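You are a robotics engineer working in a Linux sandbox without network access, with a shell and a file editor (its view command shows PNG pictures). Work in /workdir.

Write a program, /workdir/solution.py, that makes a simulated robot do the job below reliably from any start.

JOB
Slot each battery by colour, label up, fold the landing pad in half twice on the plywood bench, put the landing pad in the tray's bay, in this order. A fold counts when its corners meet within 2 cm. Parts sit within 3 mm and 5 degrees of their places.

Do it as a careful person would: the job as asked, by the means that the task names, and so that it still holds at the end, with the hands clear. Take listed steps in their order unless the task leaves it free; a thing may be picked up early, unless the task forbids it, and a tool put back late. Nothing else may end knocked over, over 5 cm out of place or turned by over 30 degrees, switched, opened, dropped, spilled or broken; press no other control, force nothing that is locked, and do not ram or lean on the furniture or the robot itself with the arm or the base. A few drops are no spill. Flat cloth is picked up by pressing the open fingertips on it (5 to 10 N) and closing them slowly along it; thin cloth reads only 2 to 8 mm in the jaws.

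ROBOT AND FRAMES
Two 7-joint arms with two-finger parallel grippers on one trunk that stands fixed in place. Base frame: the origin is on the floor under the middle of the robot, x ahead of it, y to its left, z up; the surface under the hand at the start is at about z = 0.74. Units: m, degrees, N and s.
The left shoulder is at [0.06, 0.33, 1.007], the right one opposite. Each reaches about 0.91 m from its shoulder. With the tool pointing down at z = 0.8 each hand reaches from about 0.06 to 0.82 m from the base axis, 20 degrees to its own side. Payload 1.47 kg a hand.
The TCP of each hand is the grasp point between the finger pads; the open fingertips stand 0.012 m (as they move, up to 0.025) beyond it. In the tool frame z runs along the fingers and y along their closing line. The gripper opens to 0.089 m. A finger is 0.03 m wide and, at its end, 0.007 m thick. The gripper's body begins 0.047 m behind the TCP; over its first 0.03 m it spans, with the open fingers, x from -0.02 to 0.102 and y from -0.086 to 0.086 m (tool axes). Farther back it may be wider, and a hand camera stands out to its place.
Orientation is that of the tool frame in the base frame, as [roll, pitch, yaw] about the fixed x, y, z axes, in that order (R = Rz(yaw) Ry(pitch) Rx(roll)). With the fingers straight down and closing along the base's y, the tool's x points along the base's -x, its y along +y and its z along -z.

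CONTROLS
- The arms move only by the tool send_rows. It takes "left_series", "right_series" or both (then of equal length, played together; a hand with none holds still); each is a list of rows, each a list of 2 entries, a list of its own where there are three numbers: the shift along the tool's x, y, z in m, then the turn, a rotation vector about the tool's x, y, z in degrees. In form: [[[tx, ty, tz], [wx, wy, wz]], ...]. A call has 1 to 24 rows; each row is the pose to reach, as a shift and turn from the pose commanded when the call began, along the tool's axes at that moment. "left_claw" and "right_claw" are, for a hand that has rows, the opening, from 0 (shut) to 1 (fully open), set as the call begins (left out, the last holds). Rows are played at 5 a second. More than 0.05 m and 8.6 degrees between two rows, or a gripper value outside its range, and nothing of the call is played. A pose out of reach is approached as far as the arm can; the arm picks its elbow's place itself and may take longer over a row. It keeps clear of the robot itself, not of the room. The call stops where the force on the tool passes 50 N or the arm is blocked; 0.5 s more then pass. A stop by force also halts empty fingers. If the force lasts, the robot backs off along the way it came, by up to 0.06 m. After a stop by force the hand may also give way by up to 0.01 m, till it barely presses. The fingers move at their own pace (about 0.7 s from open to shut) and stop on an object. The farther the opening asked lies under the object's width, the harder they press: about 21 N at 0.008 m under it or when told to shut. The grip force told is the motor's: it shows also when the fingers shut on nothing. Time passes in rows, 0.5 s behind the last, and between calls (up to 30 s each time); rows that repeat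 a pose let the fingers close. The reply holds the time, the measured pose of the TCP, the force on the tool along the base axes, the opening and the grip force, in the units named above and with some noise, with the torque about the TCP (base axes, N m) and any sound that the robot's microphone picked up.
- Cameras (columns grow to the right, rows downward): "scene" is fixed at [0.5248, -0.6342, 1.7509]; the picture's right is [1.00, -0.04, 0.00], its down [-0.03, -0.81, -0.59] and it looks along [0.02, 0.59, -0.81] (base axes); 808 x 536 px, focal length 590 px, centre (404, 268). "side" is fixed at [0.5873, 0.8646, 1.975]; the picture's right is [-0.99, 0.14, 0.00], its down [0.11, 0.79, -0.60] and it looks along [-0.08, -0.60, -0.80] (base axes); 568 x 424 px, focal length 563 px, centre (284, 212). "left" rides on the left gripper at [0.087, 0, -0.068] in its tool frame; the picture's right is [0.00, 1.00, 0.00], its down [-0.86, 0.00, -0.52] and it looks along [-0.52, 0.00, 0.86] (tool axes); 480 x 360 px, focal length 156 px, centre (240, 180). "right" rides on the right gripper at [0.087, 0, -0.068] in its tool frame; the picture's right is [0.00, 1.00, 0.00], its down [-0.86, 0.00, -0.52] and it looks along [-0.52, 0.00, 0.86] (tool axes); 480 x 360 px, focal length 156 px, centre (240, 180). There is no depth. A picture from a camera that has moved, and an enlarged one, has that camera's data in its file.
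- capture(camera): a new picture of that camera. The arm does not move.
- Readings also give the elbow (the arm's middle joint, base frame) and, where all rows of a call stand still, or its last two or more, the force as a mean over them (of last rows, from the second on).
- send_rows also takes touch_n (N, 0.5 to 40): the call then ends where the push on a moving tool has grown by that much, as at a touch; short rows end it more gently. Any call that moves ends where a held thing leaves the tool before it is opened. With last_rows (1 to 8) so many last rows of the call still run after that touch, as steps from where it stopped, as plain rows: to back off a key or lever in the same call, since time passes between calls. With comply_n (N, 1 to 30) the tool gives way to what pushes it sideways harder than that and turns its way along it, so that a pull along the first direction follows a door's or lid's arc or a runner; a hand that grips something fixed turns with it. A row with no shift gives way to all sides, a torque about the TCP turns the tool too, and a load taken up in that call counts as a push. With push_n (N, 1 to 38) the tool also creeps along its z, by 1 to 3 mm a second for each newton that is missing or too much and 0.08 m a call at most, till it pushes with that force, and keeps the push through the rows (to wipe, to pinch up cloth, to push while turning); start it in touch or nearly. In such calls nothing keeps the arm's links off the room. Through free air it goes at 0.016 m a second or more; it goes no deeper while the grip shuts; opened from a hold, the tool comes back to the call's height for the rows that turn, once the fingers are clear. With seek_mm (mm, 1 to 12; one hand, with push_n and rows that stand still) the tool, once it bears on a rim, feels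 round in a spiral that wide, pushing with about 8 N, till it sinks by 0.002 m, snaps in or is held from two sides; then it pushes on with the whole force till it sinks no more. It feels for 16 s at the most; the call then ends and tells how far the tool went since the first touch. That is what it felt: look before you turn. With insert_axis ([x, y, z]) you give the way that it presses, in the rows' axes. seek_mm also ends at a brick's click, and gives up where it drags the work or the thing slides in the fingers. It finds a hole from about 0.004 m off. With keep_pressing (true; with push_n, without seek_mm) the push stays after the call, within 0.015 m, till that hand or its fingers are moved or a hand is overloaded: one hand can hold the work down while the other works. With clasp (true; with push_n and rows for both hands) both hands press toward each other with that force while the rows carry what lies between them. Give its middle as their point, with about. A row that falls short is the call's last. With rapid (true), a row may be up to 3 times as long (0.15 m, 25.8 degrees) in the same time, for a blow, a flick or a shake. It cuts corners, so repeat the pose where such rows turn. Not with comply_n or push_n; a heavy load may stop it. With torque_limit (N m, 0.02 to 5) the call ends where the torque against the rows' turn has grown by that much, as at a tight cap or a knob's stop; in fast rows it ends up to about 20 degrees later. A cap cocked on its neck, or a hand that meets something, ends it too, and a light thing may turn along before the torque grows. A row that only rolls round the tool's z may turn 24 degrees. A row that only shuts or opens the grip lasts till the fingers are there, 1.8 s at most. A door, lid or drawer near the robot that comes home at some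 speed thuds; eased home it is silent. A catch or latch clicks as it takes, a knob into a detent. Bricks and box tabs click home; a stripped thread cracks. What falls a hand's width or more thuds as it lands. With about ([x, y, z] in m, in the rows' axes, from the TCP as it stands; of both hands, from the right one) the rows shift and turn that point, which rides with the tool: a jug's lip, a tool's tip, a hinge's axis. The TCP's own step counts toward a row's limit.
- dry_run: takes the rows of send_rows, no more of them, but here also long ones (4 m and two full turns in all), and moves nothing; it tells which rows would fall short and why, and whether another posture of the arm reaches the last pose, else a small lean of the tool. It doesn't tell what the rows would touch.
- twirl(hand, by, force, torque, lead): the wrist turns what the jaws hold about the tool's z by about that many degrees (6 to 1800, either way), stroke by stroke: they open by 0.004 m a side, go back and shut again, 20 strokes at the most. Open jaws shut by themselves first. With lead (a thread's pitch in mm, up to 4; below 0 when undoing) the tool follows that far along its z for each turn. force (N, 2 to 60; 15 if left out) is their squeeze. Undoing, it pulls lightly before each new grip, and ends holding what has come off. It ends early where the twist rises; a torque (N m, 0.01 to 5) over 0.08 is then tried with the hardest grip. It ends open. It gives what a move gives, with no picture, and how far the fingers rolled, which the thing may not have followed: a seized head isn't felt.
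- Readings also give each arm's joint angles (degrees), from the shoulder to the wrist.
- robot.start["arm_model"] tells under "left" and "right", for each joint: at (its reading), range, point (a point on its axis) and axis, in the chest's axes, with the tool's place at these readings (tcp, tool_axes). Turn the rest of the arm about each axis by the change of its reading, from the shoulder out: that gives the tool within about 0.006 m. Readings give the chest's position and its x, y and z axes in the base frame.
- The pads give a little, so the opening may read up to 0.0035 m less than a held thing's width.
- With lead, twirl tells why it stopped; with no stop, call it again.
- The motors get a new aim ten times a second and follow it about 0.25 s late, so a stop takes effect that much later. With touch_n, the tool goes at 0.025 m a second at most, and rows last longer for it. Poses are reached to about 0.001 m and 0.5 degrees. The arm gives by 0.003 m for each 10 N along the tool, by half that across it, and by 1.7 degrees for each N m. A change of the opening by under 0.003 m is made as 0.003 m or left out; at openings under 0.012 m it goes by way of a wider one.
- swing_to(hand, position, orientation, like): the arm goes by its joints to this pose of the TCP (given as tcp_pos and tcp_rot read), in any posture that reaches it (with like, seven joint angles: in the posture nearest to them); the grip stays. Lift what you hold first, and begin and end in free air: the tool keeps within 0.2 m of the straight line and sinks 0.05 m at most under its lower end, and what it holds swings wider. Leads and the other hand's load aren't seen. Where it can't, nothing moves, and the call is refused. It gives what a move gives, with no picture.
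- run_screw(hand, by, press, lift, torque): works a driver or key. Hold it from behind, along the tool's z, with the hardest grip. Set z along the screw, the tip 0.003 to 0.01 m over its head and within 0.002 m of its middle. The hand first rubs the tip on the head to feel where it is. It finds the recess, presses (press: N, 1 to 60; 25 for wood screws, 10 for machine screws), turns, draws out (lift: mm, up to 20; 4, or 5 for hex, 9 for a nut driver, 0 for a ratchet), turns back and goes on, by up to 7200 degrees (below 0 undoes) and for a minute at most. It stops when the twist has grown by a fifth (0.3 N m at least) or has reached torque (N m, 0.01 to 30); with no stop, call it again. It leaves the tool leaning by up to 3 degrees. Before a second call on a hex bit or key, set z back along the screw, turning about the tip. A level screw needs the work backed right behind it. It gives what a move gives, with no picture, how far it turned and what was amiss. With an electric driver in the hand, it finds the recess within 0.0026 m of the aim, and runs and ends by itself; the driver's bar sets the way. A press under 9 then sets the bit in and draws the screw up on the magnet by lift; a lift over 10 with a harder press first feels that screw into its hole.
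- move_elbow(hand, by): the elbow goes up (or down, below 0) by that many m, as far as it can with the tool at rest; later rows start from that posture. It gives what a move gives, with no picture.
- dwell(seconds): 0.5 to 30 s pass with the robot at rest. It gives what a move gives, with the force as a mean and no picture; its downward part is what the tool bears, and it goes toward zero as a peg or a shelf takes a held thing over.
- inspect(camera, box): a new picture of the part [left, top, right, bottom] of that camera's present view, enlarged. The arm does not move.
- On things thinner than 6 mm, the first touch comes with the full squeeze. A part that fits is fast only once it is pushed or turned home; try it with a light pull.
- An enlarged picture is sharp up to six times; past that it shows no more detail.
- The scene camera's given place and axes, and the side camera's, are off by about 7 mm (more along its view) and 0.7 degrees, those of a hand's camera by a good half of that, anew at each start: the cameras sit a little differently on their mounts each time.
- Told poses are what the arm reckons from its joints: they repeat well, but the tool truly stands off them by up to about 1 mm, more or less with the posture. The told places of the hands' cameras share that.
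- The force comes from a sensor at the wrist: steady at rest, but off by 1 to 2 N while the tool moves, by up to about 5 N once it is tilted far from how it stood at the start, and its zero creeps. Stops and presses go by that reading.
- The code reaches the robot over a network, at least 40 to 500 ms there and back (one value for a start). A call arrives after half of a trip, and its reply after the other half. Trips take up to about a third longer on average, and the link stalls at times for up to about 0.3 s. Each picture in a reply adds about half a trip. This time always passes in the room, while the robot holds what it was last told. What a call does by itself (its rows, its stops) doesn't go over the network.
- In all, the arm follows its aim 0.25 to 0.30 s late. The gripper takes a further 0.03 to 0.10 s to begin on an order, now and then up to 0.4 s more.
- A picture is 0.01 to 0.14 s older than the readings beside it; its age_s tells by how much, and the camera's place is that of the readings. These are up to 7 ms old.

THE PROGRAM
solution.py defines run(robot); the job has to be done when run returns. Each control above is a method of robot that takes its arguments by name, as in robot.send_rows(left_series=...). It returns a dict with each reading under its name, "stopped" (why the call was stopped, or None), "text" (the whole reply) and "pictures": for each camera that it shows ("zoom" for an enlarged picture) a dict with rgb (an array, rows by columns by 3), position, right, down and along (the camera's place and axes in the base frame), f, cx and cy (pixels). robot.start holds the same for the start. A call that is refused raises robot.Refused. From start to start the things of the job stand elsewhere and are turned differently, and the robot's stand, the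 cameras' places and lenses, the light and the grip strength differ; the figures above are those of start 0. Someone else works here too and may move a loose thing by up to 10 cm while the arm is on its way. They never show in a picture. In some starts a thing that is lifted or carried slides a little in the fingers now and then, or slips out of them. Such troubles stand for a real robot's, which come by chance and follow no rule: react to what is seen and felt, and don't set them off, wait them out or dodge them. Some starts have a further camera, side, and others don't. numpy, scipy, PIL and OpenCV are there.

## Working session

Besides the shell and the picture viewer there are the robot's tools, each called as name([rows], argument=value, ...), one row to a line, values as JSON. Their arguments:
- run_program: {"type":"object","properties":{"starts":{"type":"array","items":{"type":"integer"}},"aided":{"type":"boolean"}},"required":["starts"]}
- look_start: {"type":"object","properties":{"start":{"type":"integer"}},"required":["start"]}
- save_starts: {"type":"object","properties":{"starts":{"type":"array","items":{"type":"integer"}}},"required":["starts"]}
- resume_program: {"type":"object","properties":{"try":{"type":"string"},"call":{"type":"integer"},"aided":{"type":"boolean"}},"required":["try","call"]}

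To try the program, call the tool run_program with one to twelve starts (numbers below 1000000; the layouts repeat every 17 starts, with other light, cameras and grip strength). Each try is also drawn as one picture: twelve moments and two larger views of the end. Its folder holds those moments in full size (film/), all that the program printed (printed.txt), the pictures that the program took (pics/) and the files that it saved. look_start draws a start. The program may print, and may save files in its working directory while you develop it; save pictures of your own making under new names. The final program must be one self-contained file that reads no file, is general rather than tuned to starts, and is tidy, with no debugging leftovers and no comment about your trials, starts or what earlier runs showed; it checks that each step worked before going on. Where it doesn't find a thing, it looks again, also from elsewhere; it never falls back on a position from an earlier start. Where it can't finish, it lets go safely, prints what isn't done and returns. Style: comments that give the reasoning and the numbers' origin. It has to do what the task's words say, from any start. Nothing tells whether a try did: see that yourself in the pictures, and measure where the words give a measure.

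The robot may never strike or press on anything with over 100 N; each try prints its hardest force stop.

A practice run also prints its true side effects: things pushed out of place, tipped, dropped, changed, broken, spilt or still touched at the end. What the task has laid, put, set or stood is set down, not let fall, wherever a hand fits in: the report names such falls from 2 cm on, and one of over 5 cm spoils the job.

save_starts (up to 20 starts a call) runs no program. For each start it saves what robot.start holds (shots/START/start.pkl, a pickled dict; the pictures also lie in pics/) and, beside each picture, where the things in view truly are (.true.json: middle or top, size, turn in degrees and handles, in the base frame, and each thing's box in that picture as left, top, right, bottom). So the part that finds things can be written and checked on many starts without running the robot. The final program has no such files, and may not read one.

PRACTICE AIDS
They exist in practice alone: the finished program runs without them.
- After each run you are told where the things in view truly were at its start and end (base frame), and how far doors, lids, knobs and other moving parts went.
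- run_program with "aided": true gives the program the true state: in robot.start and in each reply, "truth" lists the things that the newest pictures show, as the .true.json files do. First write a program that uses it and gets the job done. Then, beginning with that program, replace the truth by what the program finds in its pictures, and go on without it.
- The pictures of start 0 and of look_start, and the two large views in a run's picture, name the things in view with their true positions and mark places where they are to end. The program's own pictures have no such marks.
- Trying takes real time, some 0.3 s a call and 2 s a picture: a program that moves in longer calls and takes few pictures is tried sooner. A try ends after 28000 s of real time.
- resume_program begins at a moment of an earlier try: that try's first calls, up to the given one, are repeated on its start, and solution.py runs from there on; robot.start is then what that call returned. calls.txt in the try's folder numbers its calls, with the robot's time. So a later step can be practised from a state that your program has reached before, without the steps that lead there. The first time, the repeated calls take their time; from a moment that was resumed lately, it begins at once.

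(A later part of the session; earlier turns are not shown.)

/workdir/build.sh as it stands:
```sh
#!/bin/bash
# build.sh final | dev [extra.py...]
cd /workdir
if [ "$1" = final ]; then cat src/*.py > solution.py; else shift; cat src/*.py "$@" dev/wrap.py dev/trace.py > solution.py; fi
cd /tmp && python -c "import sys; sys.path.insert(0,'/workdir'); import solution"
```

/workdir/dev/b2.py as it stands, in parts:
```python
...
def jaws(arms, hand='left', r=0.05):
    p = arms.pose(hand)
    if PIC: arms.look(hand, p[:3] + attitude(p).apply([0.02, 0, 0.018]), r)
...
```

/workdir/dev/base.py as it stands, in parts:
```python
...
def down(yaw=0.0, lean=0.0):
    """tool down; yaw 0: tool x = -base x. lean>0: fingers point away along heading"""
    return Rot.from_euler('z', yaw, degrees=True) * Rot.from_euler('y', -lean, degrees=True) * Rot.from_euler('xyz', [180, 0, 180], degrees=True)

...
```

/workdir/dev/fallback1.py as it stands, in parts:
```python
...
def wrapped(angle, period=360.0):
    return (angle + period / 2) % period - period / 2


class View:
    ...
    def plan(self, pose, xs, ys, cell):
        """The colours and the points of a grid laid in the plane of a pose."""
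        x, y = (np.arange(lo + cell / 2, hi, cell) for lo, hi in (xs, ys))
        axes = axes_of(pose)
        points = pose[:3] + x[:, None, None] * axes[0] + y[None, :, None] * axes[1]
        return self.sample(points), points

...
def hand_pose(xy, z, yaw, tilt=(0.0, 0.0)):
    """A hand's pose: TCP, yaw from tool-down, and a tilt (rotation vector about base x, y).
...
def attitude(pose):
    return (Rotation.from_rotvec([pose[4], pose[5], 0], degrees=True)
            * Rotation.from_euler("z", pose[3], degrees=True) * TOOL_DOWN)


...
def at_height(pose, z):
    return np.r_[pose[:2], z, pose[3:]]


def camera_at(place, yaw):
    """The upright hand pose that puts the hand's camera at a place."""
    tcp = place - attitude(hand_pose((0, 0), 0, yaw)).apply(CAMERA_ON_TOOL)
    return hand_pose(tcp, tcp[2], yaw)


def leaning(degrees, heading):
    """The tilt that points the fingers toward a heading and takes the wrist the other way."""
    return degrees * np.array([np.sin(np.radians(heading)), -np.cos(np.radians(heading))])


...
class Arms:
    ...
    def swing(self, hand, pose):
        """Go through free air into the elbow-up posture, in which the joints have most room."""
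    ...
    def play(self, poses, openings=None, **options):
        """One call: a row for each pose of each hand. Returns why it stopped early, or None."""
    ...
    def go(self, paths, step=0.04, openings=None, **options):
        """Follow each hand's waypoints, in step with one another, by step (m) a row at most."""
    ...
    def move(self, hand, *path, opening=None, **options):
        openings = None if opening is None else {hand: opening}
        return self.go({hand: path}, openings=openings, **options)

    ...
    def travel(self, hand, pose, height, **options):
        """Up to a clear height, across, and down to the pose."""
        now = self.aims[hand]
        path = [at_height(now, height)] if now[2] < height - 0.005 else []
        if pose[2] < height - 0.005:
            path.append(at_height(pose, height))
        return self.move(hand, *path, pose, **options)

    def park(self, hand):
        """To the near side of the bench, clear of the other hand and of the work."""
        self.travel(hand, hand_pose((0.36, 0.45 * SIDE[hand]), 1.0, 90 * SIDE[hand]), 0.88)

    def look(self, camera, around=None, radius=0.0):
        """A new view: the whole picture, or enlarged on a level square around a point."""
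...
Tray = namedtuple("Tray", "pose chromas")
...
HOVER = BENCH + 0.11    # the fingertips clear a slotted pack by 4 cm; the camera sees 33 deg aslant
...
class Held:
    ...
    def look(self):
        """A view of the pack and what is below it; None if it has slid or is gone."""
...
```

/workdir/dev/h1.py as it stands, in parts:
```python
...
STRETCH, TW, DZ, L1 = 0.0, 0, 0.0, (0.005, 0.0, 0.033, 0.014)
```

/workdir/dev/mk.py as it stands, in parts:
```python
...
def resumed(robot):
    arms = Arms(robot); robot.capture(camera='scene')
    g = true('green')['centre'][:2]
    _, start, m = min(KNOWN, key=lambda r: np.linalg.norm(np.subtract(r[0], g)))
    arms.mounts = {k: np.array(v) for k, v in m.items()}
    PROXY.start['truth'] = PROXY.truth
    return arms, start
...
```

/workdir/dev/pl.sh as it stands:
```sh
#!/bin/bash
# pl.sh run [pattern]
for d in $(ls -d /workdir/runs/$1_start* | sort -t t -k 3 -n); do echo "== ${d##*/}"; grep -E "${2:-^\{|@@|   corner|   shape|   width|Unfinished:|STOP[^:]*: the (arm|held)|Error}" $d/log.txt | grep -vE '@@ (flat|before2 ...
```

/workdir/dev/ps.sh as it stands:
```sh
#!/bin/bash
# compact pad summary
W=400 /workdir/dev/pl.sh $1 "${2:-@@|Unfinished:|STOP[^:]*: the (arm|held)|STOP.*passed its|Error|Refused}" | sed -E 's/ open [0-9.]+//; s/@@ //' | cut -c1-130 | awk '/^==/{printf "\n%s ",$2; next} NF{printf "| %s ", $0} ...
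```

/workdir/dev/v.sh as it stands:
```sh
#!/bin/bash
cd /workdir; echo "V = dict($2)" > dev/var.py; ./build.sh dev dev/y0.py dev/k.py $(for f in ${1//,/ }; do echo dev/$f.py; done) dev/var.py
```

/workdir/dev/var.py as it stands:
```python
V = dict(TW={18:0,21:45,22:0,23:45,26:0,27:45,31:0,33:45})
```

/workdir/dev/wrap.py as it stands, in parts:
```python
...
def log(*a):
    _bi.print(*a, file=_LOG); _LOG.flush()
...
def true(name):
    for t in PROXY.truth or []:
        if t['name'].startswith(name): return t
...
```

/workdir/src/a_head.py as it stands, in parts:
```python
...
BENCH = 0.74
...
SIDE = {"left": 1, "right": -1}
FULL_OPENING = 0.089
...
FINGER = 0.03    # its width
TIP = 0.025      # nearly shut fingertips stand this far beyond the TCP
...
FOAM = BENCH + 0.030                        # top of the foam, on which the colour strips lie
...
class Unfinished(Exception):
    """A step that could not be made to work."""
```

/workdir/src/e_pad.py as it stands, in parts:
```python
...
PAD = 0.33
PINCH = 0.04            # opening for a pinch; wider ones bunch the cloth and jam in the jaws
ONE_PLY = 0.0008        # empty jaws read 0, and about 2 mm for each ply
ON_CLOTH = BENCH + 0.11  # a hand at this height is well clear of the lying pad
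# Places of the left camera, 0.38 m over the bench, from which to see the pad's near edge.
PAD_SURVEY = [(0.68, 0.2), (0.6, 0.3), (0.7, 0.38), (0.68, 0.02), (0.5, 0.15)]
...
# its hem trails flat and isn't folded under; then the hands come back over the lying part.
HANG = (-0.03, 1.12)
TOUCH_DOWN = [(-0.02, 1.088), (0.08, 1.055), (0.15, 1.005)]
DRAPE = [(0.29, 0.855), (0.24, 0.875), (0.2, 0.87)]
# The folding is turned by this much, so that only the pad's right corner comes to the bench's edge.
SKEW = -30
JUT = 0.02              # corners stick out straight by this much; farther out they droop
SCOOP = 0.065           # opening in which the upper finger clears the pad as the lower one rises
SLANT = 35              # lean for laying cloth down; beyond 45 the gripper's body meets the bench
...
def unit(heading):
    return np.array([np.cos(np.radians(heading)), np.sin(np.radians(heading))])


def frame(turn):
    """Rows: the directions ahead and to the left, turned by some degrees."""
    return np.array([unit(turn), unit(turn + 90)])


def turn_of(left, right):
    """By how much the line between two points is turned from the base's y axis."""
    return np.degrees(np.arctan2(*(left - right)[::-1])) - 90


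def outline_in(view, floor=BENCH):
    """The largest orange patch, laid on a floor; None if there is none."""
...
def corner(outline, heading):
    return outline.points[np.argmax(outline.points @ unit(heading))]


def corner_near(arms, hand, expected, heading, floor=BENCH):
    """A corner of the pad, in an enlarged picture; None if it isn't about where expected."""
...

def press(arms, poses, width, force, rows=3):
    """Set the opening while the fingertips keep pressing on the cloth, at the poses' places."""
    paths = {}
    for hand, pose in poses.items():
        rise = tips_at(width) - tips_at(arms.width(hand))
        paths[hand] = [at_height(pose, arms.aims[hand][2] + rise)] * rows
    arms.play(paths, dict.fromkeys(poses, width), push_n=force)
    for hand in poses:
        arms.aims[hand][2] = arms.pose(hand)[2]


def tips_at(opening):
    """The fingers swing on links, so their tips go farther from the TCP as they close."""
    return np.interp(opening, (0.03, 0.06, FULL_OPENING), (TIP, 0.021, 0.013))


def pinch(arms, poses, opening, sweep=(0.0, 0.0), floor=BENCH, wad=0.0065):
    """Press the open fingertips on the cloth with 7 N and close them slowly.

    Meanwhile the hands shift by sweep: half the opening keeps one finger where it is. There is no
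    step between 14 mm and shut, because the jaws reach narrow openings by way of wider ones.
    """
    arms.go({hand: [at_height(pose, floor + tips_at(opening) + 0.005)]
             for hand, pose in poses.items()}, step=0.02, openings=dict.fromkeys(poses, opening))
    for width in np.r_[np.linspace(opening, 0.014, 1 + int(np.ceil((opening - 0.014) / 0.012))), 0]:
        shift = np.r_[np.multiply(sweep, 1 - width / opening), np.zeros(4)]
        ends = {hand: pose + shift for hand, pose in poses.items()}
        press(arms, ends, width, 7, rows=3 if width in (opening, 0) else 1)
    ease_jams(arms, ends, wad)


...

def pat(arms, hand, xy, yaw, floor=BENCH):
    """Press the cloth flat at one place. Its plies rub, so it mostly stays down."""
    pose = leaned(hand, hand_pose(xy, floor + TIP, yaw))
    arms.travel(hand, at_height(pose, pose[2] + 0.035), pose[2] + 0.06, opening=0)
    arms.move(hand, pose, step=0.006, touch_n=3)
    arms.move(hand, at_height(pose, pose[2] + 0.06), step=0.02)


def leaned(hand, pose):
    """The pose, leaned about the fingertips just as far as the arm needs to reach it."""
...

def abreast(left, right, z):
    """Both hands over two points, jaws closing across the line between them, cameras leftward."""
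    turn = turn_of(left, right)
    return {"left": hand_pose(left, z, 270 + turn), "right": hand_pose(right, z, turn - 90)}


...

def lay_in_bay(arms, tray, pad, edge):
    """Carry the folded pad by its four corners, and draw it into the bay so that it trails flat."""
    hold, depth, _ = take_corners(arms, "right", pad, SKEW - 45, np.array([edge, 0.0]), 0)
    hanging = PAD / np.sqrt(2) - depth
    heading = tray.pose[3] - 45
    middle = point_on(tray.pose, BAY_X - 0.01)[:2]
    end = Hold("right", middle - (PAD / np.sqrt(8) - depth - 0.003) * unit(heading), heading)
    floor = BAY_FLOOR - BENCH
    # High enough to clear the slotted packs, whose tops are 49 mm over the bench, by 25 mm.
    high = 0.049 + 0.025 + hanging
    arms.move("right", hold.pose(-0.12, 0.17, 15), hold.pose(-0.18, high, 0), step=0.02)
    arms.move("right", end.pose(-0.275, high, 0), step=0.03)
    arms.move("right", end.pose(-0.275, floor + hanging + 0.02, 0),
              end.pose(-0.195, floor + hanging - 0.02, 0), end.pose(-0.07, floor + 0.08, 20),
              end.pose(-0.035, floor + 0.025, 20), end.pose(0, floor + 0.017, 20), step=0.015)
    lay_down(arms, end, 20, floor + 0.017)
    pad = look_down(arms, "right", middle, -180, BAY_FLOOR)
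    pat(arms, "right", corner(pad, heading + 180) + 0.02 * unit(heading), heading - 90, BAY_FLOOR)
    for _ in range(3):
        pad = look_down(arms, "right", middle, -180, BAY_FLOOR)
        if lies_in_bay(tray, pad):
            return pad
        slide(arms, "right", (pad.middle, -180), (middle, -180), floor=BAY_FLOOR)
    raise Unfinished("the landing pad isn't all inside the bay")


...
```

View /tmp/a.png

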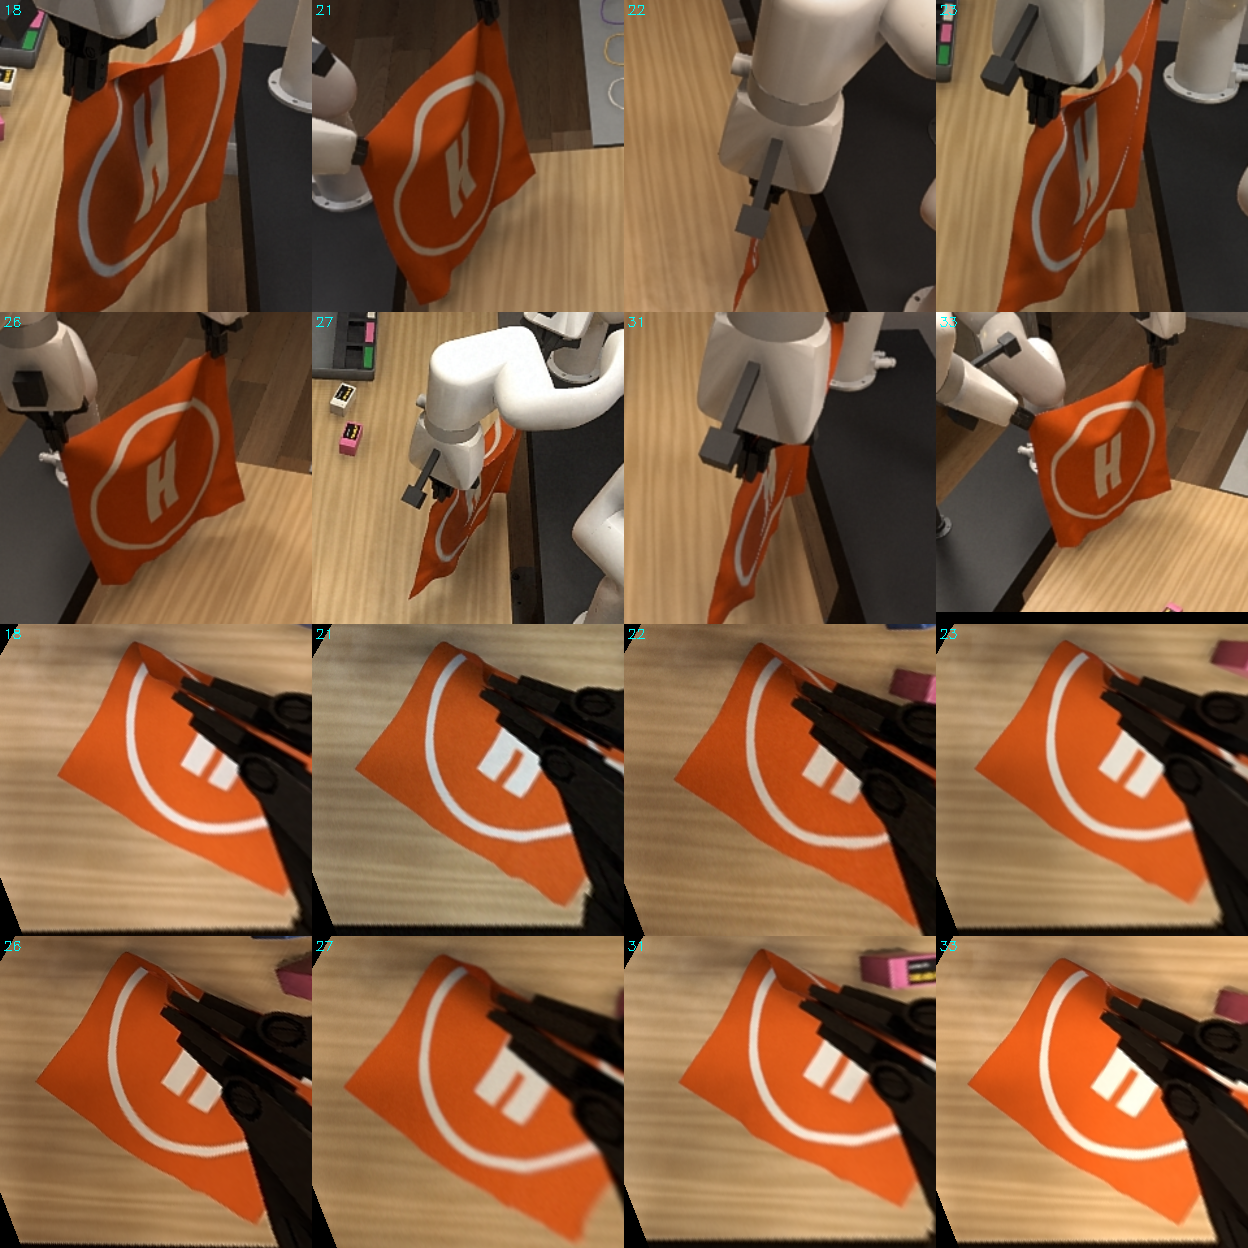

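```bash
cd /workdir; python - <<'E'
s=open('src/e_pad.py').read()
head=s[:s.index("def abreast(")]
head=head.replace('''def pinch(arms, poses, opening, sweep=(0.0, 0.0), floor=BENCH, wad=0.0065):''','@@PINCH@@')
a=head.index('@@PINCH@@'); b=head.index('def pat(')
head=head[:a]+head[b:]
a=head.index('def press('); b=head.index('def tips_at(')
head=head[:a]+head[b:]
body='''def press(arms, hand, pose, width, force, rows=3):
    """Set the opening while the fingertips keep pressing on the cloth, at the pose's place."""
    rise = tips_at(width) - tips_at(arms.width(hand))
    arms.play({hand: [at_height(pose, arms.aims[hand][2] + rise)] * rows}, {hand: width},
              push_n=force)
    arms.aims[hand][2] = arms.pose(hand)[2]


def slide(arms, hand, *path, floor=BENCH):
    """Press the open fingertips on the pad and move it like a card, along (xy, yaw) stops."""
    opening, force = 0.08, 5
    poses = [leaned(hand, hand_pose(xy, floor + tips_at(opening) + 0.005, yaw)) for xy, yaw in path]
    arms.travel(hand, at_height(poses[0], poses[0][2] + 0.035), ON_CLOTH, opening=opening)
    arms.move(hand, poses[0], step=0.01)
    press(arms, hand, poses[0], opening, force)
    sunk = poses[0][2] - arms.aims[hand][2]
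    arms.move(hand, *[at_height(pose, pose[2] - sunk) for pose in poses[1:]], step=0.015,
              push_n=force)
    arms.aims[hand][2] = arms.pose(hand)[2]
    arms.move(hand, at_height(arms.aims[hand], ON_CLOTH), step=0.02)


def slide_corner(arms, hand, tip, heading, goal, new_heading):
    """Slide the pad, which lies toward heading from a corner, so that the corner is at goal."""
    stops = [(tip, heading), (goal + 0.04 * unit(new_heading), new_heading), (goal, new_heading)]
    if np.linalg.norm(tip - goal) < 0.06:
        del stops[1]
    # The fingertips press 5 and 13 cm from the corner, so both stay on the bench when it juts out.
    slide(arms, hand, *[(xy + 0.09 * unit(way), way + 90 * SIDE[hand]) for xy, way in stops])


def follow(arms, stations, step=0.025):
    """Take both hands through a list of {hand: pose}."""
    arms.go({hand: [poses[hand] for poses in stations] for hand in SIDE}, step)


def holding(arms, *hands):
    return min(arms.width(hand) for hand in hands) > ONE_PLY


def pinch(arms, hand, pose, sweep):
    """Press the open fingertips on the cloth with 7 N and close them slowly.

    Meanwhile the hand shifts by sweep: half the opening keeps one finger where it is. There is no
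    step between 14 mm and shut, because the jaws reach narrow openings by way of wider ones.
    """
    arms.move(hand, pose, at_height(pose, BENCH + tips_at(PINCH) + 0.005), step=0.02)
    for width in (PINCH, 0.031, 0.023, 0.014, 0):
        end = pose + np.r_[np.multiply(sweep, 1 - width / PINCH), np.zeros(4)]
        press(arms, hand, end, width, 7, rows=3 if width in (PINCH, 0) else 1)
    # Jaws that stop on a wad hold only the plies in it. Eased and shut again, they flatten it.
    for _ in range(3):
        if arms.width(hand) > WAD:
            press(arms, hand, end, 0.014, 3, rows=2)
            press(arms, hand, end, 0, 3)


def pinch_corner(arms, hand, tip, heading, offset, yaw, sweep=(0.0, 0.0)):
    """Pinch the pad at an offset from its corner that points toward heading, and lift it 2 cm."""
    for _ in range(4):
        arms.travel(hand, hand_pose(tip + offset, 0.83, yaw), ON_CLOTH, opening=PINCH)
        seen = corner_near(arms, hand, tip, heading)
        tip = tip if seen is None else seen
        pinch(arms, hand, hand_pose(tip + offset, 0.8, yaw), sweep)
        arms.move(hand, at_height(arms.aims[hand], BENCH + TIP + 0.02), step=0.02)
        if holding(arms, hand):
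            return
        release(arms, hand)
    raise Unfinished("I can't pinch up the landing pad")


def release(arms, hand):
    """Let go of a pinch just over the bench, and lift the hand off the cloth."""
    arms.play({hand: [arms.aims[hand]] * 3}, {hand: 0.035})
    arms.move(hand, at_height(arms.aims[hand], ON_CLOTH), step=0.02)


def bench_edge(arms):
    """The x of the bench's near edge, before the middle of the robot."""
    arms.travel("right", camera_at(np.array([0.3, -0.02, BENCH + 0.3]), -90), HOVER)
    view = arms.look("right", np.array([0.27, -0.07, BENCH]), (0.11, 0.04))
    rgb, points = view.plan(np.array([0, 0, BENCH, 0, 0]), (0.17, 0.37), (-0.1, -0.04), 0.001)
    arms.park("right")
    # Floor and stand are less than half as bright as plywood.
    profile = np.nanmedian(rgb[..., 1], axis=1)
    dark = np.flatnonzero(profile < 0.65 * np.nanmedian(profile[-40:]))
    return points[dark.max(initial=0), 0, 0]


class Hold(namedtuple("Hold", "hand root heading roll", defaults=[-90])):
    """Cloth held by its faces: it leaves the fingertips at root and runs on toward heading.

    The hand's yaw is heading + roll. A roll of 90 has the other finger underneath.
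    """

    def pose(self, back, height, slant, width=0.004):
        """The hand leaning toward the heading, its lower finger's tip behind and above the root."""
        pose = hand_pose(self.root - back * unit(self.heading), BENCH + height,
                         self.heading + self.roll, leaning(slant, self.heading))
        pose[:3] -= attitude(pose).apply([0, unit(self.roll)[1] * width / 2, tips_at(width)])
        return leaned(self.hand, pose)


def shows_cloth(arms, hand, xy):
    """Whether there is cloth on the bench at a point."""
    outline = outline_in(arms.look(hand, np.r_[xy, BENCH], 0.05))
    return outline is not None and np.linalg.norm(outline.points - xy, axis=1).min() < 0.006


def take_corners(arms, hand, pad, heading, goal, new_heading, wanted=JUT):
    """Slide the pad till a corner juts over the bench's edge; take all its plies by their faces.

    A pinch would crease the corner, and could leave a ply behind. The pad lies toward heading
    from the corner, and is turned to new_heading; goal is on the edge.
    Returns the hold, how deep the corner lies in the jaws, and the pad's outline as it lay.
    """
    aim, yaw = goal - wanted * unit(new_heading), 90 * SIDE[hand] - 90
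    for _ in range(8):
        heading += wrapped(pad.turn + 45 - heading, 90)
        tip = corner(pad, heading + 180)
        hold = Hold(hand, tip + (goal[0] - tip[0]) / unit(heading)[0] * unit(heading), heading)
        if np.linalg.norm(tip - aim) < 0.015:
            arms.travel(hand, hold.pose(0.04, 0.03, 28, SCOOP), ON_CLOTH, opening=SCOOP)
            seen = corner_near(arms, hand, tip, heading + 180, BENCH - 0.003)
            tip = tip if seen is None else seen
            jut = (goal[0] - tip[0]) / unit(heading)[0]
            hold = hold._replace(root=tip + jut * unit(heading))
            if abs(jut - wanted) < 0.005:
                if scoop_up(arms, hold, jut):
                    return hold, jut, pad
                lay_down(arms, hold, SLANT)
                pad = look_down(arms, hand, pad.middle, yaw)
                continue
        slide_corner(arms, hand, tip, heading, aim, new_heading)
        near = aim + (pad.middle - tip) @ frame(new_heading - heading)
        pad, heading = look_down(arms, hand, near, yaw), new_heading
    raise Unfinished("I can't take hold of the landing pad's corners")


def scoop_up(arms, hold, jut):
    """Bring the lower finger up under the jutting corner and shut the jaws. True if all came."""
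    hand = hold.hand
    arms.move(hand, hold.pose(jut + 0.01, 0.004, 28, SCOOP),
              hold.pose(jut - 0.006, -0.024, 28, SCOOP), step=0.01)
    # The lowest ply may jut out less than the rest, so the fingertip rises right by the edge.
    gap = 0.005 + FINGER / 2 * abs(np.tan(np.radians(hold.heading)))
    arms.move(hand, hold.pose(gap + 0.001, -0.018, 35, SCOOP), hold.pose(gap, -0.002, 40, SCOOP),
              hold.pose(gap - 0.001, 0.006, 45, SCOOP), hold.pose(0, 0.005, 45, SCOOP), step=0.005)
    for width in (0.04, 0.02, 0):
        arms.play({hand: [hold.pose(0, 0.005, 45, width)] * 2}, {hand: width})
    # Lifted a little, the corner shows whether a ply has stayed behind.
    arms.move(hand, hold.pose(-0.03, 0.045, SLANT), step=0.015)
    return holding(arms, hand) and not shows_cloth(arms, hand, hold.root - 0.008 * unit(hold.heading))


def lay_down(arms, hold, slant, height=0.017):
    """Open the jaws just over the place, and draw the lower finger out from under the cloth."""
    hand = hold.hand
    arms.move(hand, hold.pose(0, height, slant), step=0.006)
    arms.play({hand: [hold.pose(0, height, slant, width) for width in (0.012, 0.022, 0.022)]},
              {hand: 0.022})
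    arms.move(hand, hold.pose(0.03, height + 0.04, slant, 0.022),
              hold.pose(0.03, 0.1, slant, 0.022), step=0.01)


def near_corners(arms):
    """The left and the right end of the spread pad's edge toward the robot."""
    for place in PAD_SURVEY:
        arms.travel("left", camera_at(np.r_[place, BENCH + 0.38], 180), 1.0, opening=FULL_OPENING)
        outline = outline_in(arms.look("left"))
        if outline is not None:
            corners = corner(outline, 135), corner(outline, -135)
            if abs(np.linalg.norm(np.subtract(*corners)) - PAD) < 0.025:
                return corners
    raise Unfinished("I can't make out the landing pad's corners")


def take_near_corners(arms, edge):
    """Take the spread pad's right near corner by its faces, and pinch up the left one.

    Returns how deep the right one lies in the jaws, and how far apart the two are held.
    """
    goal, heading = np.array([edge, -0.025]), SKEW + 45
    # The left hand, which reaches the pad, brings it to the right one.
    for _ in range(3):
        left, right = near_corners(arms)
        aim = goal - (JUT1 - 0.004) * unit(heading)
        slide_corner(arms, "left", right, turn_of(left, right) + 45, aim, heading)
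        arms.park("left")
        pad = look_down(arms, "right", aim + PAD / np.sqrt(2) * unit(heading), -180)
        if np.linalg.norm(corner(pad, heading + 180) - aim) < 0.2:
            break
        arms.park("right")
    hold, depth, pad = take_corners(arms, "right", pad, heading, goal, heading, JUT1)
    arms.move("right", hold.pose(0, 0.007, 45), step=0.015)
    turn = hold.heading - 45
    x, y = frame(turn)
    # The outer finger stands on the bench and scoops the hem up, flush with the pad's side.
    pinch_corner(arms, "left", corner(pad, turn + 135), turn + 135, 0.015 * x - FINGER / 2 * y,
                 270 + turn)
    return depth, np.linalg.norm(arms.aims["left"][:2] - hold.root)


def drape(arms, hem, span):
    """Hang the held pad up and lay its lower half on the bench. Returns the two lying corners."""
    x, y = frame(SKEW)

    def station(ahead, height):
        root = hem + ahead * x - span / 2 * y
        left = hand_pose(root + span * y, BENCH + TIP + height, 270 + SKEW)
        return {"left": leaned("left", left),
                "right": Hold("right", root, SKEW + 45).pose(0, height, 0)}

    follow(arms, [station(0.04, 0.115)], 0.03)
    for _ in range(4):
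        follow(arms, [station(*HANG)], 0.03)
        arms.robot.dwell(seconds=1)
        follow(arms, [station(*place) for place in TOUCH_DOWN], 0.012)
        follow(arms, [station(*place) for place in DRAPE], 0.02)
        outlines = [outline_in(arms.look(hand)) for hand in SIDE]
        if None in outlines or not holding(arms, *SIDE):
            raise Unfinished("the landing pad slipped")
        # The held part is in the air and seems wider than it is; 150 degrees picks the lying corner.
        corners = np.array([corner(outline, SKEW + 150 * side)
                            for outline, side in zip(outlines, SIDE.values())])
        # A tuck shortens the hem or pulls one end of it ahead.
        if (abs(np.linalg.norm(corners[0] - corners[1]) - PAD) < 0.008
                and abs(turn_of(*corners) - SKEW) < 4):
            break
        follow(arms, [station(0.12, 0.235)])
    return corners


def fold_toward_robot(arms, edge):
    """The first fold. Returns the outline of the strip that it makes.

    The pad is hung up by its near corners, which also lets a turned-over corner fall open, draped
    on the bench, and the held corners are laid on the other two.
    """
    depth, span = take_near_corners(arms, edge)
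    corners = drape(arms, np.array([edge + 0.02, -0.01]) + PAD / 2 * unit(SKEW + 90), span)
    turn = turn_of(*corners)
    x, y = frame(turn)
    # The pinched hem stands up in the jaws, and falls out ahead of them as they open.
    left = corners[0] + L1[0] * x + L1[1] * y
    right = Hold("right", corners[1] + depth * unit(turn + 45) + L1[2] * x + L1[3] * y, turn + 45)

    def station(ahead, height):
        return {"left": hand_pose(left + ahead * x, BENCH + TIP + height, 270 + turn),
                "right": right._replace(root=right.root + ahead * x).pose(0, height, SLANT)}

    follow(arms, [station(0.03, 0.058), station(0, 0.03)])
    follow(arms, [station(0, 0.017)], 0.006)
    release(arms, "left")
    lay_down(arms, right, SLANT)
    arms.park("right")
    for tip, side in zip(corners, (1, -1)):
        pat(arms, "left", tip + 0.016 * unit(turn - 45 * side), 90 + turn)
    return look_down(arms, "left", corners.mean(axis=0) + PAD / 4 * x, 180)


def fold_to_left(arms, strip, edge):
    """The second fold: the strip's right end is laid on its left end. Returns the pad's outline."""
    hold, depth, strip = take_corners(arms, "left", strip, SKEW + 45, np.array([edge, -0.025]),
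                                      SKEW + 45)
    arms.move("left", hold.pose(0, 0.007, 45), step=0.015)
    turn = hold.heading - 45
    x, y = frame(turn)
    tip, target = hold.root - depth * unit(hold.heading), corner(strip, turn + 135)
    # The right hand takes the end of the first fold; its inner finger stays where it is set down.
    pinch_corner(arms, "right", corner(strip, turn - 45), turn - 45, -0.016 * x + 0.015 * y,
                 turn - 180, PINCH / 2 * y)
    first = dict(arms.aims)

    def landing():
        return Hold("left", target + depth * unit(turn - 45) + L2[0] * x + L2[1] * y, turn - 45, 90)

    def station(part, rise):
        spine = target + (first["right"][:2] - tip) @ x * x - 0.04 * y
        last = {"left": landing().pose(0, 0.033, SLANT),
                "right": hand_pose(spine, BENCH + TIP + 0.035, turn - 180)}
        return {hand: first[hand] + part * (last[hand] - first[hand]) + (0, 0, rise, 0, 0, 0)
                for hand in SIDE}

    follow(arms, [station(0.05, 0.025), station(0.25, 0.07), station(0.5, 0.08),
                  station(0.75, 0.058)], 0.02)
    seen = corner_near(arms, "left", target, turn + 135)
    target = target if seen is None else seen
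    follow(arms, [station(1, 0)], 0.02)
    follow(arms, [{"left": landing().pose(0, 0.017, SLANT), "right": station(1, -0.013)["right"]}],
           0.006)
    release(arms, "right")
    lay_down(arms, landing(), SLANT)
    arms.park("right")
    pat(arms, "left", target + 0.02 * unit(turn - 45), turn + 45)
    pad = look_down(arms, "left", target + PAD / 4 * (x - y), 180)
    arms.park("left")
    return pad


'''
tail=s[s.index("def lay_in_bay("):].replace("BAY_X - 0.01)","BAY_X + BAIM[0], BAIM[1])")
head=head.replace("HANG = (-0.03, 1.12)","HANG = (-0.03, 0.355)").replace("TOUCH_DOWN = [(-0.02, 1.088), (0.08, 1.055), (0.15, 1.005)]","TOUCH_DOWN = [(-0.02, 0.323), (0.08, 0.29), (0.15, 0.24)]").replace("DRAPE = [(0.29, 0.855), (0.24, 0.875), (0.2, 0.87)]","DRAPE = [(0.29, 0.09), (0.24, 0.11), (0.2, 0.105)]")
head=head.replace("ON_CLOTH = BENCH","WAD = 0.0065            # more than three plies would read\nON_CLOTH = BENCH")
open('src/e_pad.py','w').write(head+body+tail+"\n\nJUT1, L1, L2, BAIM = 0.026, (0.029, -0.016, 0.002, 0.001), (0.003, -0.005), (0.005, -0.006)\n")
E
cat > dev/y0.py <<'E'
mm = lambda p: (np.array(p) * 1000).round().astype(int).tolist()
def corners_now(arms, cam='scene'):
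    if 'truth' not in PROXY.start: return None
    for c in (cam, 'left', 'right'):
        arms.robot.capture(camera=c); t = true('landing')
        if t is not None: return np.array(t['own_corners'])
def padlog(arms, tag, cam='scene'):
    C = corners_now(arms, cam); t = true('landing')
    if C is None: return
    D = lambda a, b, n=3: round(1000 * np.linalg.norm((C[a] - C[b])[:n]))
    turn = SKEW if D(2, 3) > 100 or C[3, 1] > 0.15 else 45 + np.degrees(np.arctan2(*(np.array(t['centre'][:2]) - C[:, :2].mean(axis=0))[::-1]))
    r = lambda v: (1000 * np.r_[frame(turn) @ v[:2], v[2]]).round().astype(int).tolist()
    if D(2, 3) > 100: log('@@', tag, 'R', r(C[1] - C[2]), 'L', r(C[0] - C[3]))
    else: log('@@', tag, *[f'C{k} {r(C[k] - C[3])}' for k in (0, 1, 2)], 'MAX', max(D(a, b) for a in range(4) for b in range(4)), 'top', round(1000 * (t['top_z'] - BENCH)))
    return C
def _after(name, tag):
    f = globals()[name]
    def w(arms, *a, **k):
        r = f(arms, *a, **k); padlog(arms, tag); return r
    globals()[name] = w
for _n, _t in dict(fold_toward_robot='F1', fold_to_left='F2', lay_in_bay='BAY').items(): _after(_n, _t)
_pinch = pinch
def pinch(arms, hand, *a, **k):
    _pinch(arms, hand, *a, **k); log('@@ w', round(1000 * arms.width(hand), 1))
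def quick(robot):
    arms, start = resumed(robot)
    arms.swing("left", hand_pose((0.36, 0.45), 1.0, 90)); arms.swing("right", hand_pose((0.36, -0.35), 1.0, -90))
    t = true('grey')['centre']
    return arms, start, Tray(np.array([t[0] - 0.164, t[1], FOAM, 0, 0]), None)
def depths(arms, hand, ks):
    C = corners_now(arms, hand)
    if C is None: return ''
    p = arms.pose(hand); d = attitude(p).inv().apply(C[ks] - p[:3])
    return [mm([TIP - v[2], v[0]]) for v in d]
_scoop = scoop_up
def scoop_up(arms, hold, jut):
    C = corners_now(arms, hold.hand)
    ks = [] if C is None else [k for k in range(4) if np.linalg.norm(C[k, :2] - hold.root) < 0.06]
    tj = '' if C is None else [mm([(hold.root - C[k, :2]) @ unit(hold.heading), C[k, 2] - BENCH]) for k in ks]
    r = _scoop(arms, hold, jut); log('@@ jut', mm(jut), tj if len(ks) == 1 else '', 'sw', round(1000 * arms.width(hold.hand), 1), '' if r else 'MISS', depths(arms, hold.hand, ks)); return r
_drape = drape
def drape(arms, hem, span):
    n = PROXY.n; a = _drape(arms, hem, span); n = PROXY.n - n; C = corners_now(arms, 'left')
    log('@@ drape', n, 'len', mm(np.linalg.norm(a[0] - a[1])), 'turn', round(turn_of(*a)), *([] if C is None else ['err', mm(a[0] - C[3, :2]), mm(a[1] - C[2, :2]), depths(arms, 'right', [1])])); return a
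_ld = look_down
def look_down(*a, **k):
    o = _ld(*a, **k); log('   shape', o.middle, o.size, round(o.turn, 1), round(o.area / np.prod(o.size), 3)); return o
E
sed -i 's/ | cut -c1-130 / | cut -c1-150 /' dev/ps.sh
dev/v.sh z2 "JUT1={18:0.02,21:0.026,22:0.03,23:0.026,26:0.026,27:0.03,31:0.026,33:0.03}"
```

```text
(no output)
```

run_program(starts=[18,21,22,23,26,27,31,33], aided=true)

```text
start 18: the program ran to its end; ended at 281 s after 169 calls; force stops 0; side effects: none; picture: runs/091_start18/film.png
truly, at the start (base frame, m): green flight pack middle [0.621, -0.187, 0.756], turned -103.0 degrees; pink flight pack middle [0.532, -0.118, 0.756], turned -58.0 degrees; white flight pack middle [0.527, -0.215, 0.756], turned -88.0 degrees; blue flight pack middle [0.633, -0.062, 0.756], turned -109.0 degrees; landing pad middle [0.607, 0.151, 0.741], its own corners [[0.469, 0.335, 0.741], [0.428, 0.01, 0.741], [0.757, -0.026, 0.741], [0.668, 0.167, 0.741]], 88% lying open; plywood bench top [0.625, -0.325, 0.74], turned -90.0 degrees; tray's bay top [0.714, -0.45, 0.744], turned -90.0 degrees; grey field tray middle [0.67, -0.45, 0.758], turned -90.0 degrees
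truly, at the end (base frame, m): green flight pack middle [0.621, -0.187, 0.756], turned -103.0 degrees; pink flight pack middle [0.532, -0.118, 0.756], turned -58.0 degrees; white flight pack middle [0.527, -0.215, 0.756], turned -88.0 degrees; blue flight pack middle [0.633, -0.062, 0.756], turned -109.0 degrees; landing pad middle [0.709, -0.447, 0.748], its own corners [[0.628, -0.367, 0.75], [0.632, -0.374, 0.749], [0.628, -0.374, 0.751], [0.626, -0.366, 0.745]], 26% lying open; plywood bench top [0.625, -0.325, 0.74], turned -90.0 degrees; tray's bay top [0.714, -0.45, 0.744], turned -90.0 degrees; grey field tray middle [0.67, -0.45, 0.758], turned -90.0 degrees; white lead middle [0.6, 0.535, 0.742]; yellow lead middle [0.6, 0.68, 0.742]

start 21: the program ran to its end; ended at 303 s after 177 calls; force stops 0; side effects: none; picture: runs/091_start21/film.png
truly, at the start (base frame, m): green flight pack middle [0.646, -0.225, 0.756], turned -112.0 degrees; pink flight pack middle [0.568, -0.121, 0.756], turned -112.0 degrees; white flight pack middle [0.572, -0.218, 0.756], turned -120.0 degrees; blue flight pack middle [0.651, -0.054, 0.756], turned -75.0 degrees; landing pad middle [0.671, 0.148, 0.741], its own corners [[0.517, 0.318, 0.741], [0.507, -0.009, 0.741], [0.837, -0.014, 0.741], [0.73, 0.169, 0.741]], 88% lying open; plywood bench top [0.625, -0.325, 0.74], turned -90.0 degrees; tray's bay top [0.714, -0.45, 0.744], turned -90.0 degrees; grey field tray middle [0.67, -0.45, 0.758], turned -90.0 degrees
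truly, at the end (base frame, m): green flight pack middle [0.646, -0.225, 0.756], turned -112.0 degrees; pink flight pack middle [0.568, -0.121, 0.756], turned -112.0 degrees; white flight pack middle [0.572, -0.218, 0.756], turned -120.0 degrees; blue flight pack middle [0.651, -0.054, 0.756], turned -75.0 degrees; landing pad middle [0.713, -0.443, 0.748], its own corners [[0.63, -0.362, 0.745], [0.639, -0.361, 0.749], [0.637, -0.372, 0.749], [0.636, -0.36, 0.745]], 26% lying open; plywood bench top [0.625, -0.325, 0.74], turned -90.0 degrees; tray's bay top [0.714, -0.45, 0.744], turned -90.0 degrees; grey field tray middle [0.67, -0.45, 0.758], turned -90.0 degrees; white lead middle [0.6, 0.535, 0.742]; yellow lead middle [0.6, 0.68, 0.742]; white plug middle [0.698, 0.495, 0.746], turned -90.0 degrees; white plug middle [0.698, 0.575, 0.746], turned -90.0 degrees

start 22: the program ran to its end; ended at 379 s after 184 calls; force stops 0; side effects: none; picture: runs/091_start22/film.png
truly, at the start (base frame, m): green flight pack middle [0.632, -0.166, 0.756], turned -82.0 degrees; pink flight pack middle [0.542, -0.04, 0.756], turned -106.0 degrees; white flight pack middle [0.557, -0.144, 0.756], turned -87.0 degrees; blue flight pack middle [0.64, -0.029, 0.756], turned -72.0 degrees; landing pad middle [0.617, 0.171, 0.741], its own corners [[0.452, 0.332, 0.741], [0.462, 0.005, 0.741], [0.792, 0.02, 0.741], [0.674, 0.196, 0.741]], 89% lying open; plywood bench top [0.625, -0.275, 0.74], turned -90.0 degrees; tray's bay top [0.714, -0.4, 0.744], turned -90.0 degrees; grey field tray middle [0.67, -0.4, 0.758], turned -90.0 degrees
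truly, at the end (base frame, m): green flight pack middle [0.632, -0.166, 0.756], turned -82.0 degrees; pink flight pack middle [0.542, -0.04, 0.756], turned -106.0 degrees; white flight pack middle [0.557, -0.144, 0.756], turned -87.0 degrees; blue flight pack middle [0.64, -0.029, 0.756], turned -72.0 degrees; landing pad middle [0.71, -0.404, 0.748], its own corners [[0.632, -0.316, 0.745], [0.636, -0.32, 0.75], [0.634, -0.328, 0.749], [0.641, -0.316, 0.745]], 26% lying open; plywood bench top [0.625, -0.275, 0.74], turned -90.0 degrees; tray's bay top [0.714, -0.4, 0.744], turned -90.0 degrees; grey field tray middle [0.67, -0.4, 0.758], turned -90.0 degrees; white lead middle [0.6, 0.585, 0.742]; white plug middle [0.698, 0.545, 0.746], turned -90.0 degrees; yellow lead middle [0.6, 0.73, 0.742]

start 23: the program ran to its end; ended at 284 s after 155 calls; force stops 0; side effects: none; picture: runs/091_start23/film.png
truly, at the start (base frame, m): green flight pack middle [0.635, -0.203, 0.756], turned -100.0 degrees; pink flight pack middle [0.571, -0.061, 0.756], turned -113.0 degrees; white flight pack middle [0.563, -0.204, 0.756], turned -72.0 degrees; blue flight pack middle [0.666, -0.069, 0.756], turned -88.0 degrees; landing pad middle [0.719, 0.181, 0.741], its own corners [[0.604, 0.38, 0.741], [0.525, 0.063, 0.741], [0.847, -0.012, 0.741], [0.782, 0.19, 0.741]], 89% lying open; plywood bench top [0.625, -0.325, 0.74], turned -90.0 degrees; tray's bay top [0.714, -0.45, 0.744], turned -90.0 degrees; grey field tray middle [0.67, -0.45, 0.758], turned -90.0 degrees
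truly, at the end (base frame, m): green flight pack middle [0.635, -0.203, 0.756], turned -100.0 degrees; pink flight pack middle [0.571, -0.061, 0.756], turned -113.0 degrees; white flight pack middle [0.563, -0.204, 0.756], turned -72.0 degrees; blue flight pack middle [0.666, -0.069, 0.756], turned -88.0 degrees; landing pad middle [0.718, -0.446, 0.747], its own corners [[0.64, -0.369, 0.746], [0.645, -0.365, 0.748], [0.627, -0.374, 0.746], [0.635, -0.365, 0.745]], 28% lying open; plywood bench top [0.625, -0.325, 0.74], turned -90.0 degrees; tray's bay top [0.714, -0.45, 0.744], turned -90.0 degrees; grey field tray middle [0.67, -0.45, 0.758], turned -90.0 degrees

start 26: the program ran to its end; ended at 286 s after 154 calls; force stops 0; side effects: none; picture: runs/091_start26/film.png
truly, at the start (base frame, m): green flight pack middle [0.628, -0.166, 0.756], turned -98.0 degrees; pink flight pack middle [0.574, -0.06, 0.756], turned -69.0 degrees; white flight pack middle [0.532, -0.152, 0.756], turned -82.0 degrees; blue flight pack middle [0.639, -0.023, 0.756], turned -81.0 degrees; landing pad middle [0.697, 0.206, 0.741], its own corners [[0.58, 0.405, 0.741], [0.503, 0.086, 0.741], [0.825, 0.014, 0.741], [0.759, 0.216, 0.741]], 88% lying open; plywood bench top [0.625, -0.275, 0.74], turned -90.0 degrees; tray's bay top [0.714, -0.4, 0.744], turned -90.0 degrees; grey field tray middle [0.67, -0.4, 0.758], turned -90.0 degrees
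truly, at the end (base frame, m): green flight pack middle [0.628, -0.166, 0.756], turned -98.0 degrees; pink flight pack middle [0.574, -0.06, 0.756], turned -69.0 degrees; white flight pack middle [0.532, -0.152, 0.756], turned -82.0 degrees; blue flight pack middle [0.639, -0.023, 0.756], turned -81.0 degrees; landing pad middle [0.715, -0.394, 0.748], its own corners [[0.636, -0.316, 0.746], [0.637, -0.319, 0.749], [0.629, -0.321, 0.749], [0.63, -0.314, 0.745]], 26% lying open; plywood bench top [0.625, -0.275, 0.74], turned -90.0 degrees; tray's bay top [0.714, -0.4, 0.744], turned -90.0 degrees; grey field tray middle [0.67, -0.4, 0.758], turned -90.0 degrees; white lead middle [0.6, 0.585, 0.742]; white plug middle [0.698, 0.545, 0.746], turned -90.0 degrees; yellow lead middle [0.6, 0.73, 0.742]

start 27: the program ran to its end; ended at 283 s after 164 calls; force stops 0; side effects: none; picture: runs/091_start27/film.png
truly, at the start (base frame, m): green flight pack middle [0.656, -0.137, 0.756], turned -112.0 degrees; pink flight pack middle [0.53, -0.078, 0.756], turned -102.0 degrees; white flight pack middle [0.553, -0.178, 0.756], turned -111.0 degrees; blue flight pack middle [0.66, -0.048, 0.756], turned -76.0 degrees; landing pad middle [0.682, 0.2, 0.741], its own corners [[0.487, 0.322, 0.741], [0.566, 0.004, 0.741], [0.885, 0.089, 0.741], [0.733, 0.237, 0.741]], 89% lying open; plywood bench top [0.625, -0.275, 0.74], turned -90.0 degrees; tray's bay top [0.714, -0.4, 0.744], turned -90.0 degrees; grey field tray middle [0.67, -0.4, 0.758], turned -90.0 degrees
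truly, at the end (base frame, m): green flight pack middle [0.656, -0.137, 0.756], turned -112.0 degrees; pink flight pack middle [0.53, -0.078, 0.756], turned -102.0 degrees; white flight pack middle [0.553, -0.178, 0.756], turned -111.0 degrees; blue flight pack middle [0.66, -0.048, 0.756], turned -76.0 degrees; landing pad middle [0.714, -0.396, 0.747], its own corners [[0.639, -0.311, 0.746], [0.645, -0.314, 0.747], [0.632, -0.318, 0.745], [0.639, -0.305, 0.745]], 27% lying open; plywood bench top [0.625, -0.275, 0.74], turned -90.0 degrees; tray's bay top [0.714, -0.4, 0.744], turned -90.0 degrees; grey field tray middle [0.67, -0.4, 0.758], turned -90.0 degrees; white lead middle [0.6, 0.585, 0.742]; white plug middle [0.698, 0.545, 0.746], turned -90.0 degrees; yellow lead middle [0.6, 0.73, 0.742]

start 31: the program ran to its end; ended at 305 s after 168 calls; force stops 0; side effects: none; picture: runs/091_start31/film.png
truly, at the start (base frame, m): green flight pack middle [0.667, -0.139, 0.756], turned -65.0 degrees; pink flight pack middle [0.577, -0.002, 0.756], turned -84.0 degrees; white flight pack middle [0.567, -0.124, 0.756], turned -118.0 degrees; blue flight pack middle [0.652, -0.018, 0.756], turned -95.0 degrees; landing pad middle [0.6, 0.225, 0.741], its own corners [[0.468, 0.414, 0.741], [0.416, 0.091, 0.741], [0.743, 0.043, 0.741], [0.661, 0.239, 0.741]], 88% lying open; plywood bench top [0.625, -0.275, 0.74], turned -90.0 degrees; tray's bay top [0.714, -0.4, 0.744], turned -90.0 degrees; grey field tray middle [0.67, -0.4, 0.758], turned -90.0 degrees
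truly, at the end (base frame, m): green flight pack middle [0.667, -0.139, 0.756], turned -65.0 degrees; pink flight pack middle [0.577, -0.002, 0.756], turned -84.0 degrees; white flight pack middle [0.567, -0.124, 0.756], turned -118.0 degrees; blue flight pack middle [0.652, -0.018, 0.756], turned -95.0 degrees; landing pad middle [0.709, -0.396, 0.748], its own corners [[0.63, -0.314, 0.746], [0.639, -0.315, 0.749], [0.629, -0.319, 0.75], [0.627, -0.311, 0.745]], 27% lying open; plywood bench top [0.625, -0.275, 0.74], turned -90.0 degrees; tray's bay top [0.714, -0.4, 0.744], turned -90.0 degrees; grey field tray middle [0.67, -0.4, 0.758], turned -90.0 degrees; white lead middle [0.6, 0.585, 0.742]; white plug middle [0.698, 0.545, 0.746], turned -90.0 degrees

start 33: the program ran to its end; ended at 148 s after 79 calls; force stops 0; side effects: none; picture: runs/091_start33/film.png
truly, at the start (base frame, m): green flight pack middle [0.624, -0.235, 0.756], turned -59.0 degrees; pink flight pack middle [0.532, -0.066, 0.756], turned -104.0 degrees; white flight pack middle [0.52, -0.178, 0.756], turned -109.0 degrees; blue flight pack middle [0.669, -0.097, 0.756], turned -101.0 degrees; landing pad middle [0.601, 0.171, 0.741], its own corners [[0.435, 0.331, 0.741], [0.447, 0.003, 0.741], [0.777, 0.021, 0.741], [0.658, 0.197, 0.741]], 88% lying open; plywood bench top [0.625, -0.325, 0.74], turned -90.0 degrees; tray's bay top [0.714, -0.45, 0.744], turned -90.0 degrees; grey field tray middle [0.67, -0.45, 0.758], turned -90.0 degrees
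truly, at the end (base frame, m): green flight pack middle [0.624, -0.235, 0.756], turned -59.0 degrees; pink flight pack middle [0.532, -0.066, 0.756], turned -104.0 degrees; white flight pack middle [0.52, -0.178, 0.756], turned -109.0 degrees; blue flight pack middle [0.669, -0.097, 0.756], turned -101.0 degrees; landing pad middle [0.325, 0.027, 0.739], its own corners [[0.344, 0.237, 0.742], [0.214, 0.082, 0.636], [0.355, -0.117, 0.741], [0.358, -0.003, 0.743]], 59% lying open; plywood bench top [0.625, -0.325, 0.74], turned -90.0 degrees; tray's bay top [0.714, -0.45, 0.744], turned -90.0 degrees; white lead middle [0.6, 0.535, 0.742]; yellow lead middle [0.6, 0.68, 0.742]; white plug middle [0.698, 0.495, 0.746], turned -90.0 degrees; white plug middle [0.698, 0.575, 0.746], turned -90.0 degrees
_corners
    raise Unfinished("I can't take hold of the landing pad's corners")
<run_path>.Unfinished: I can't take hold of the landing pad's corners
```

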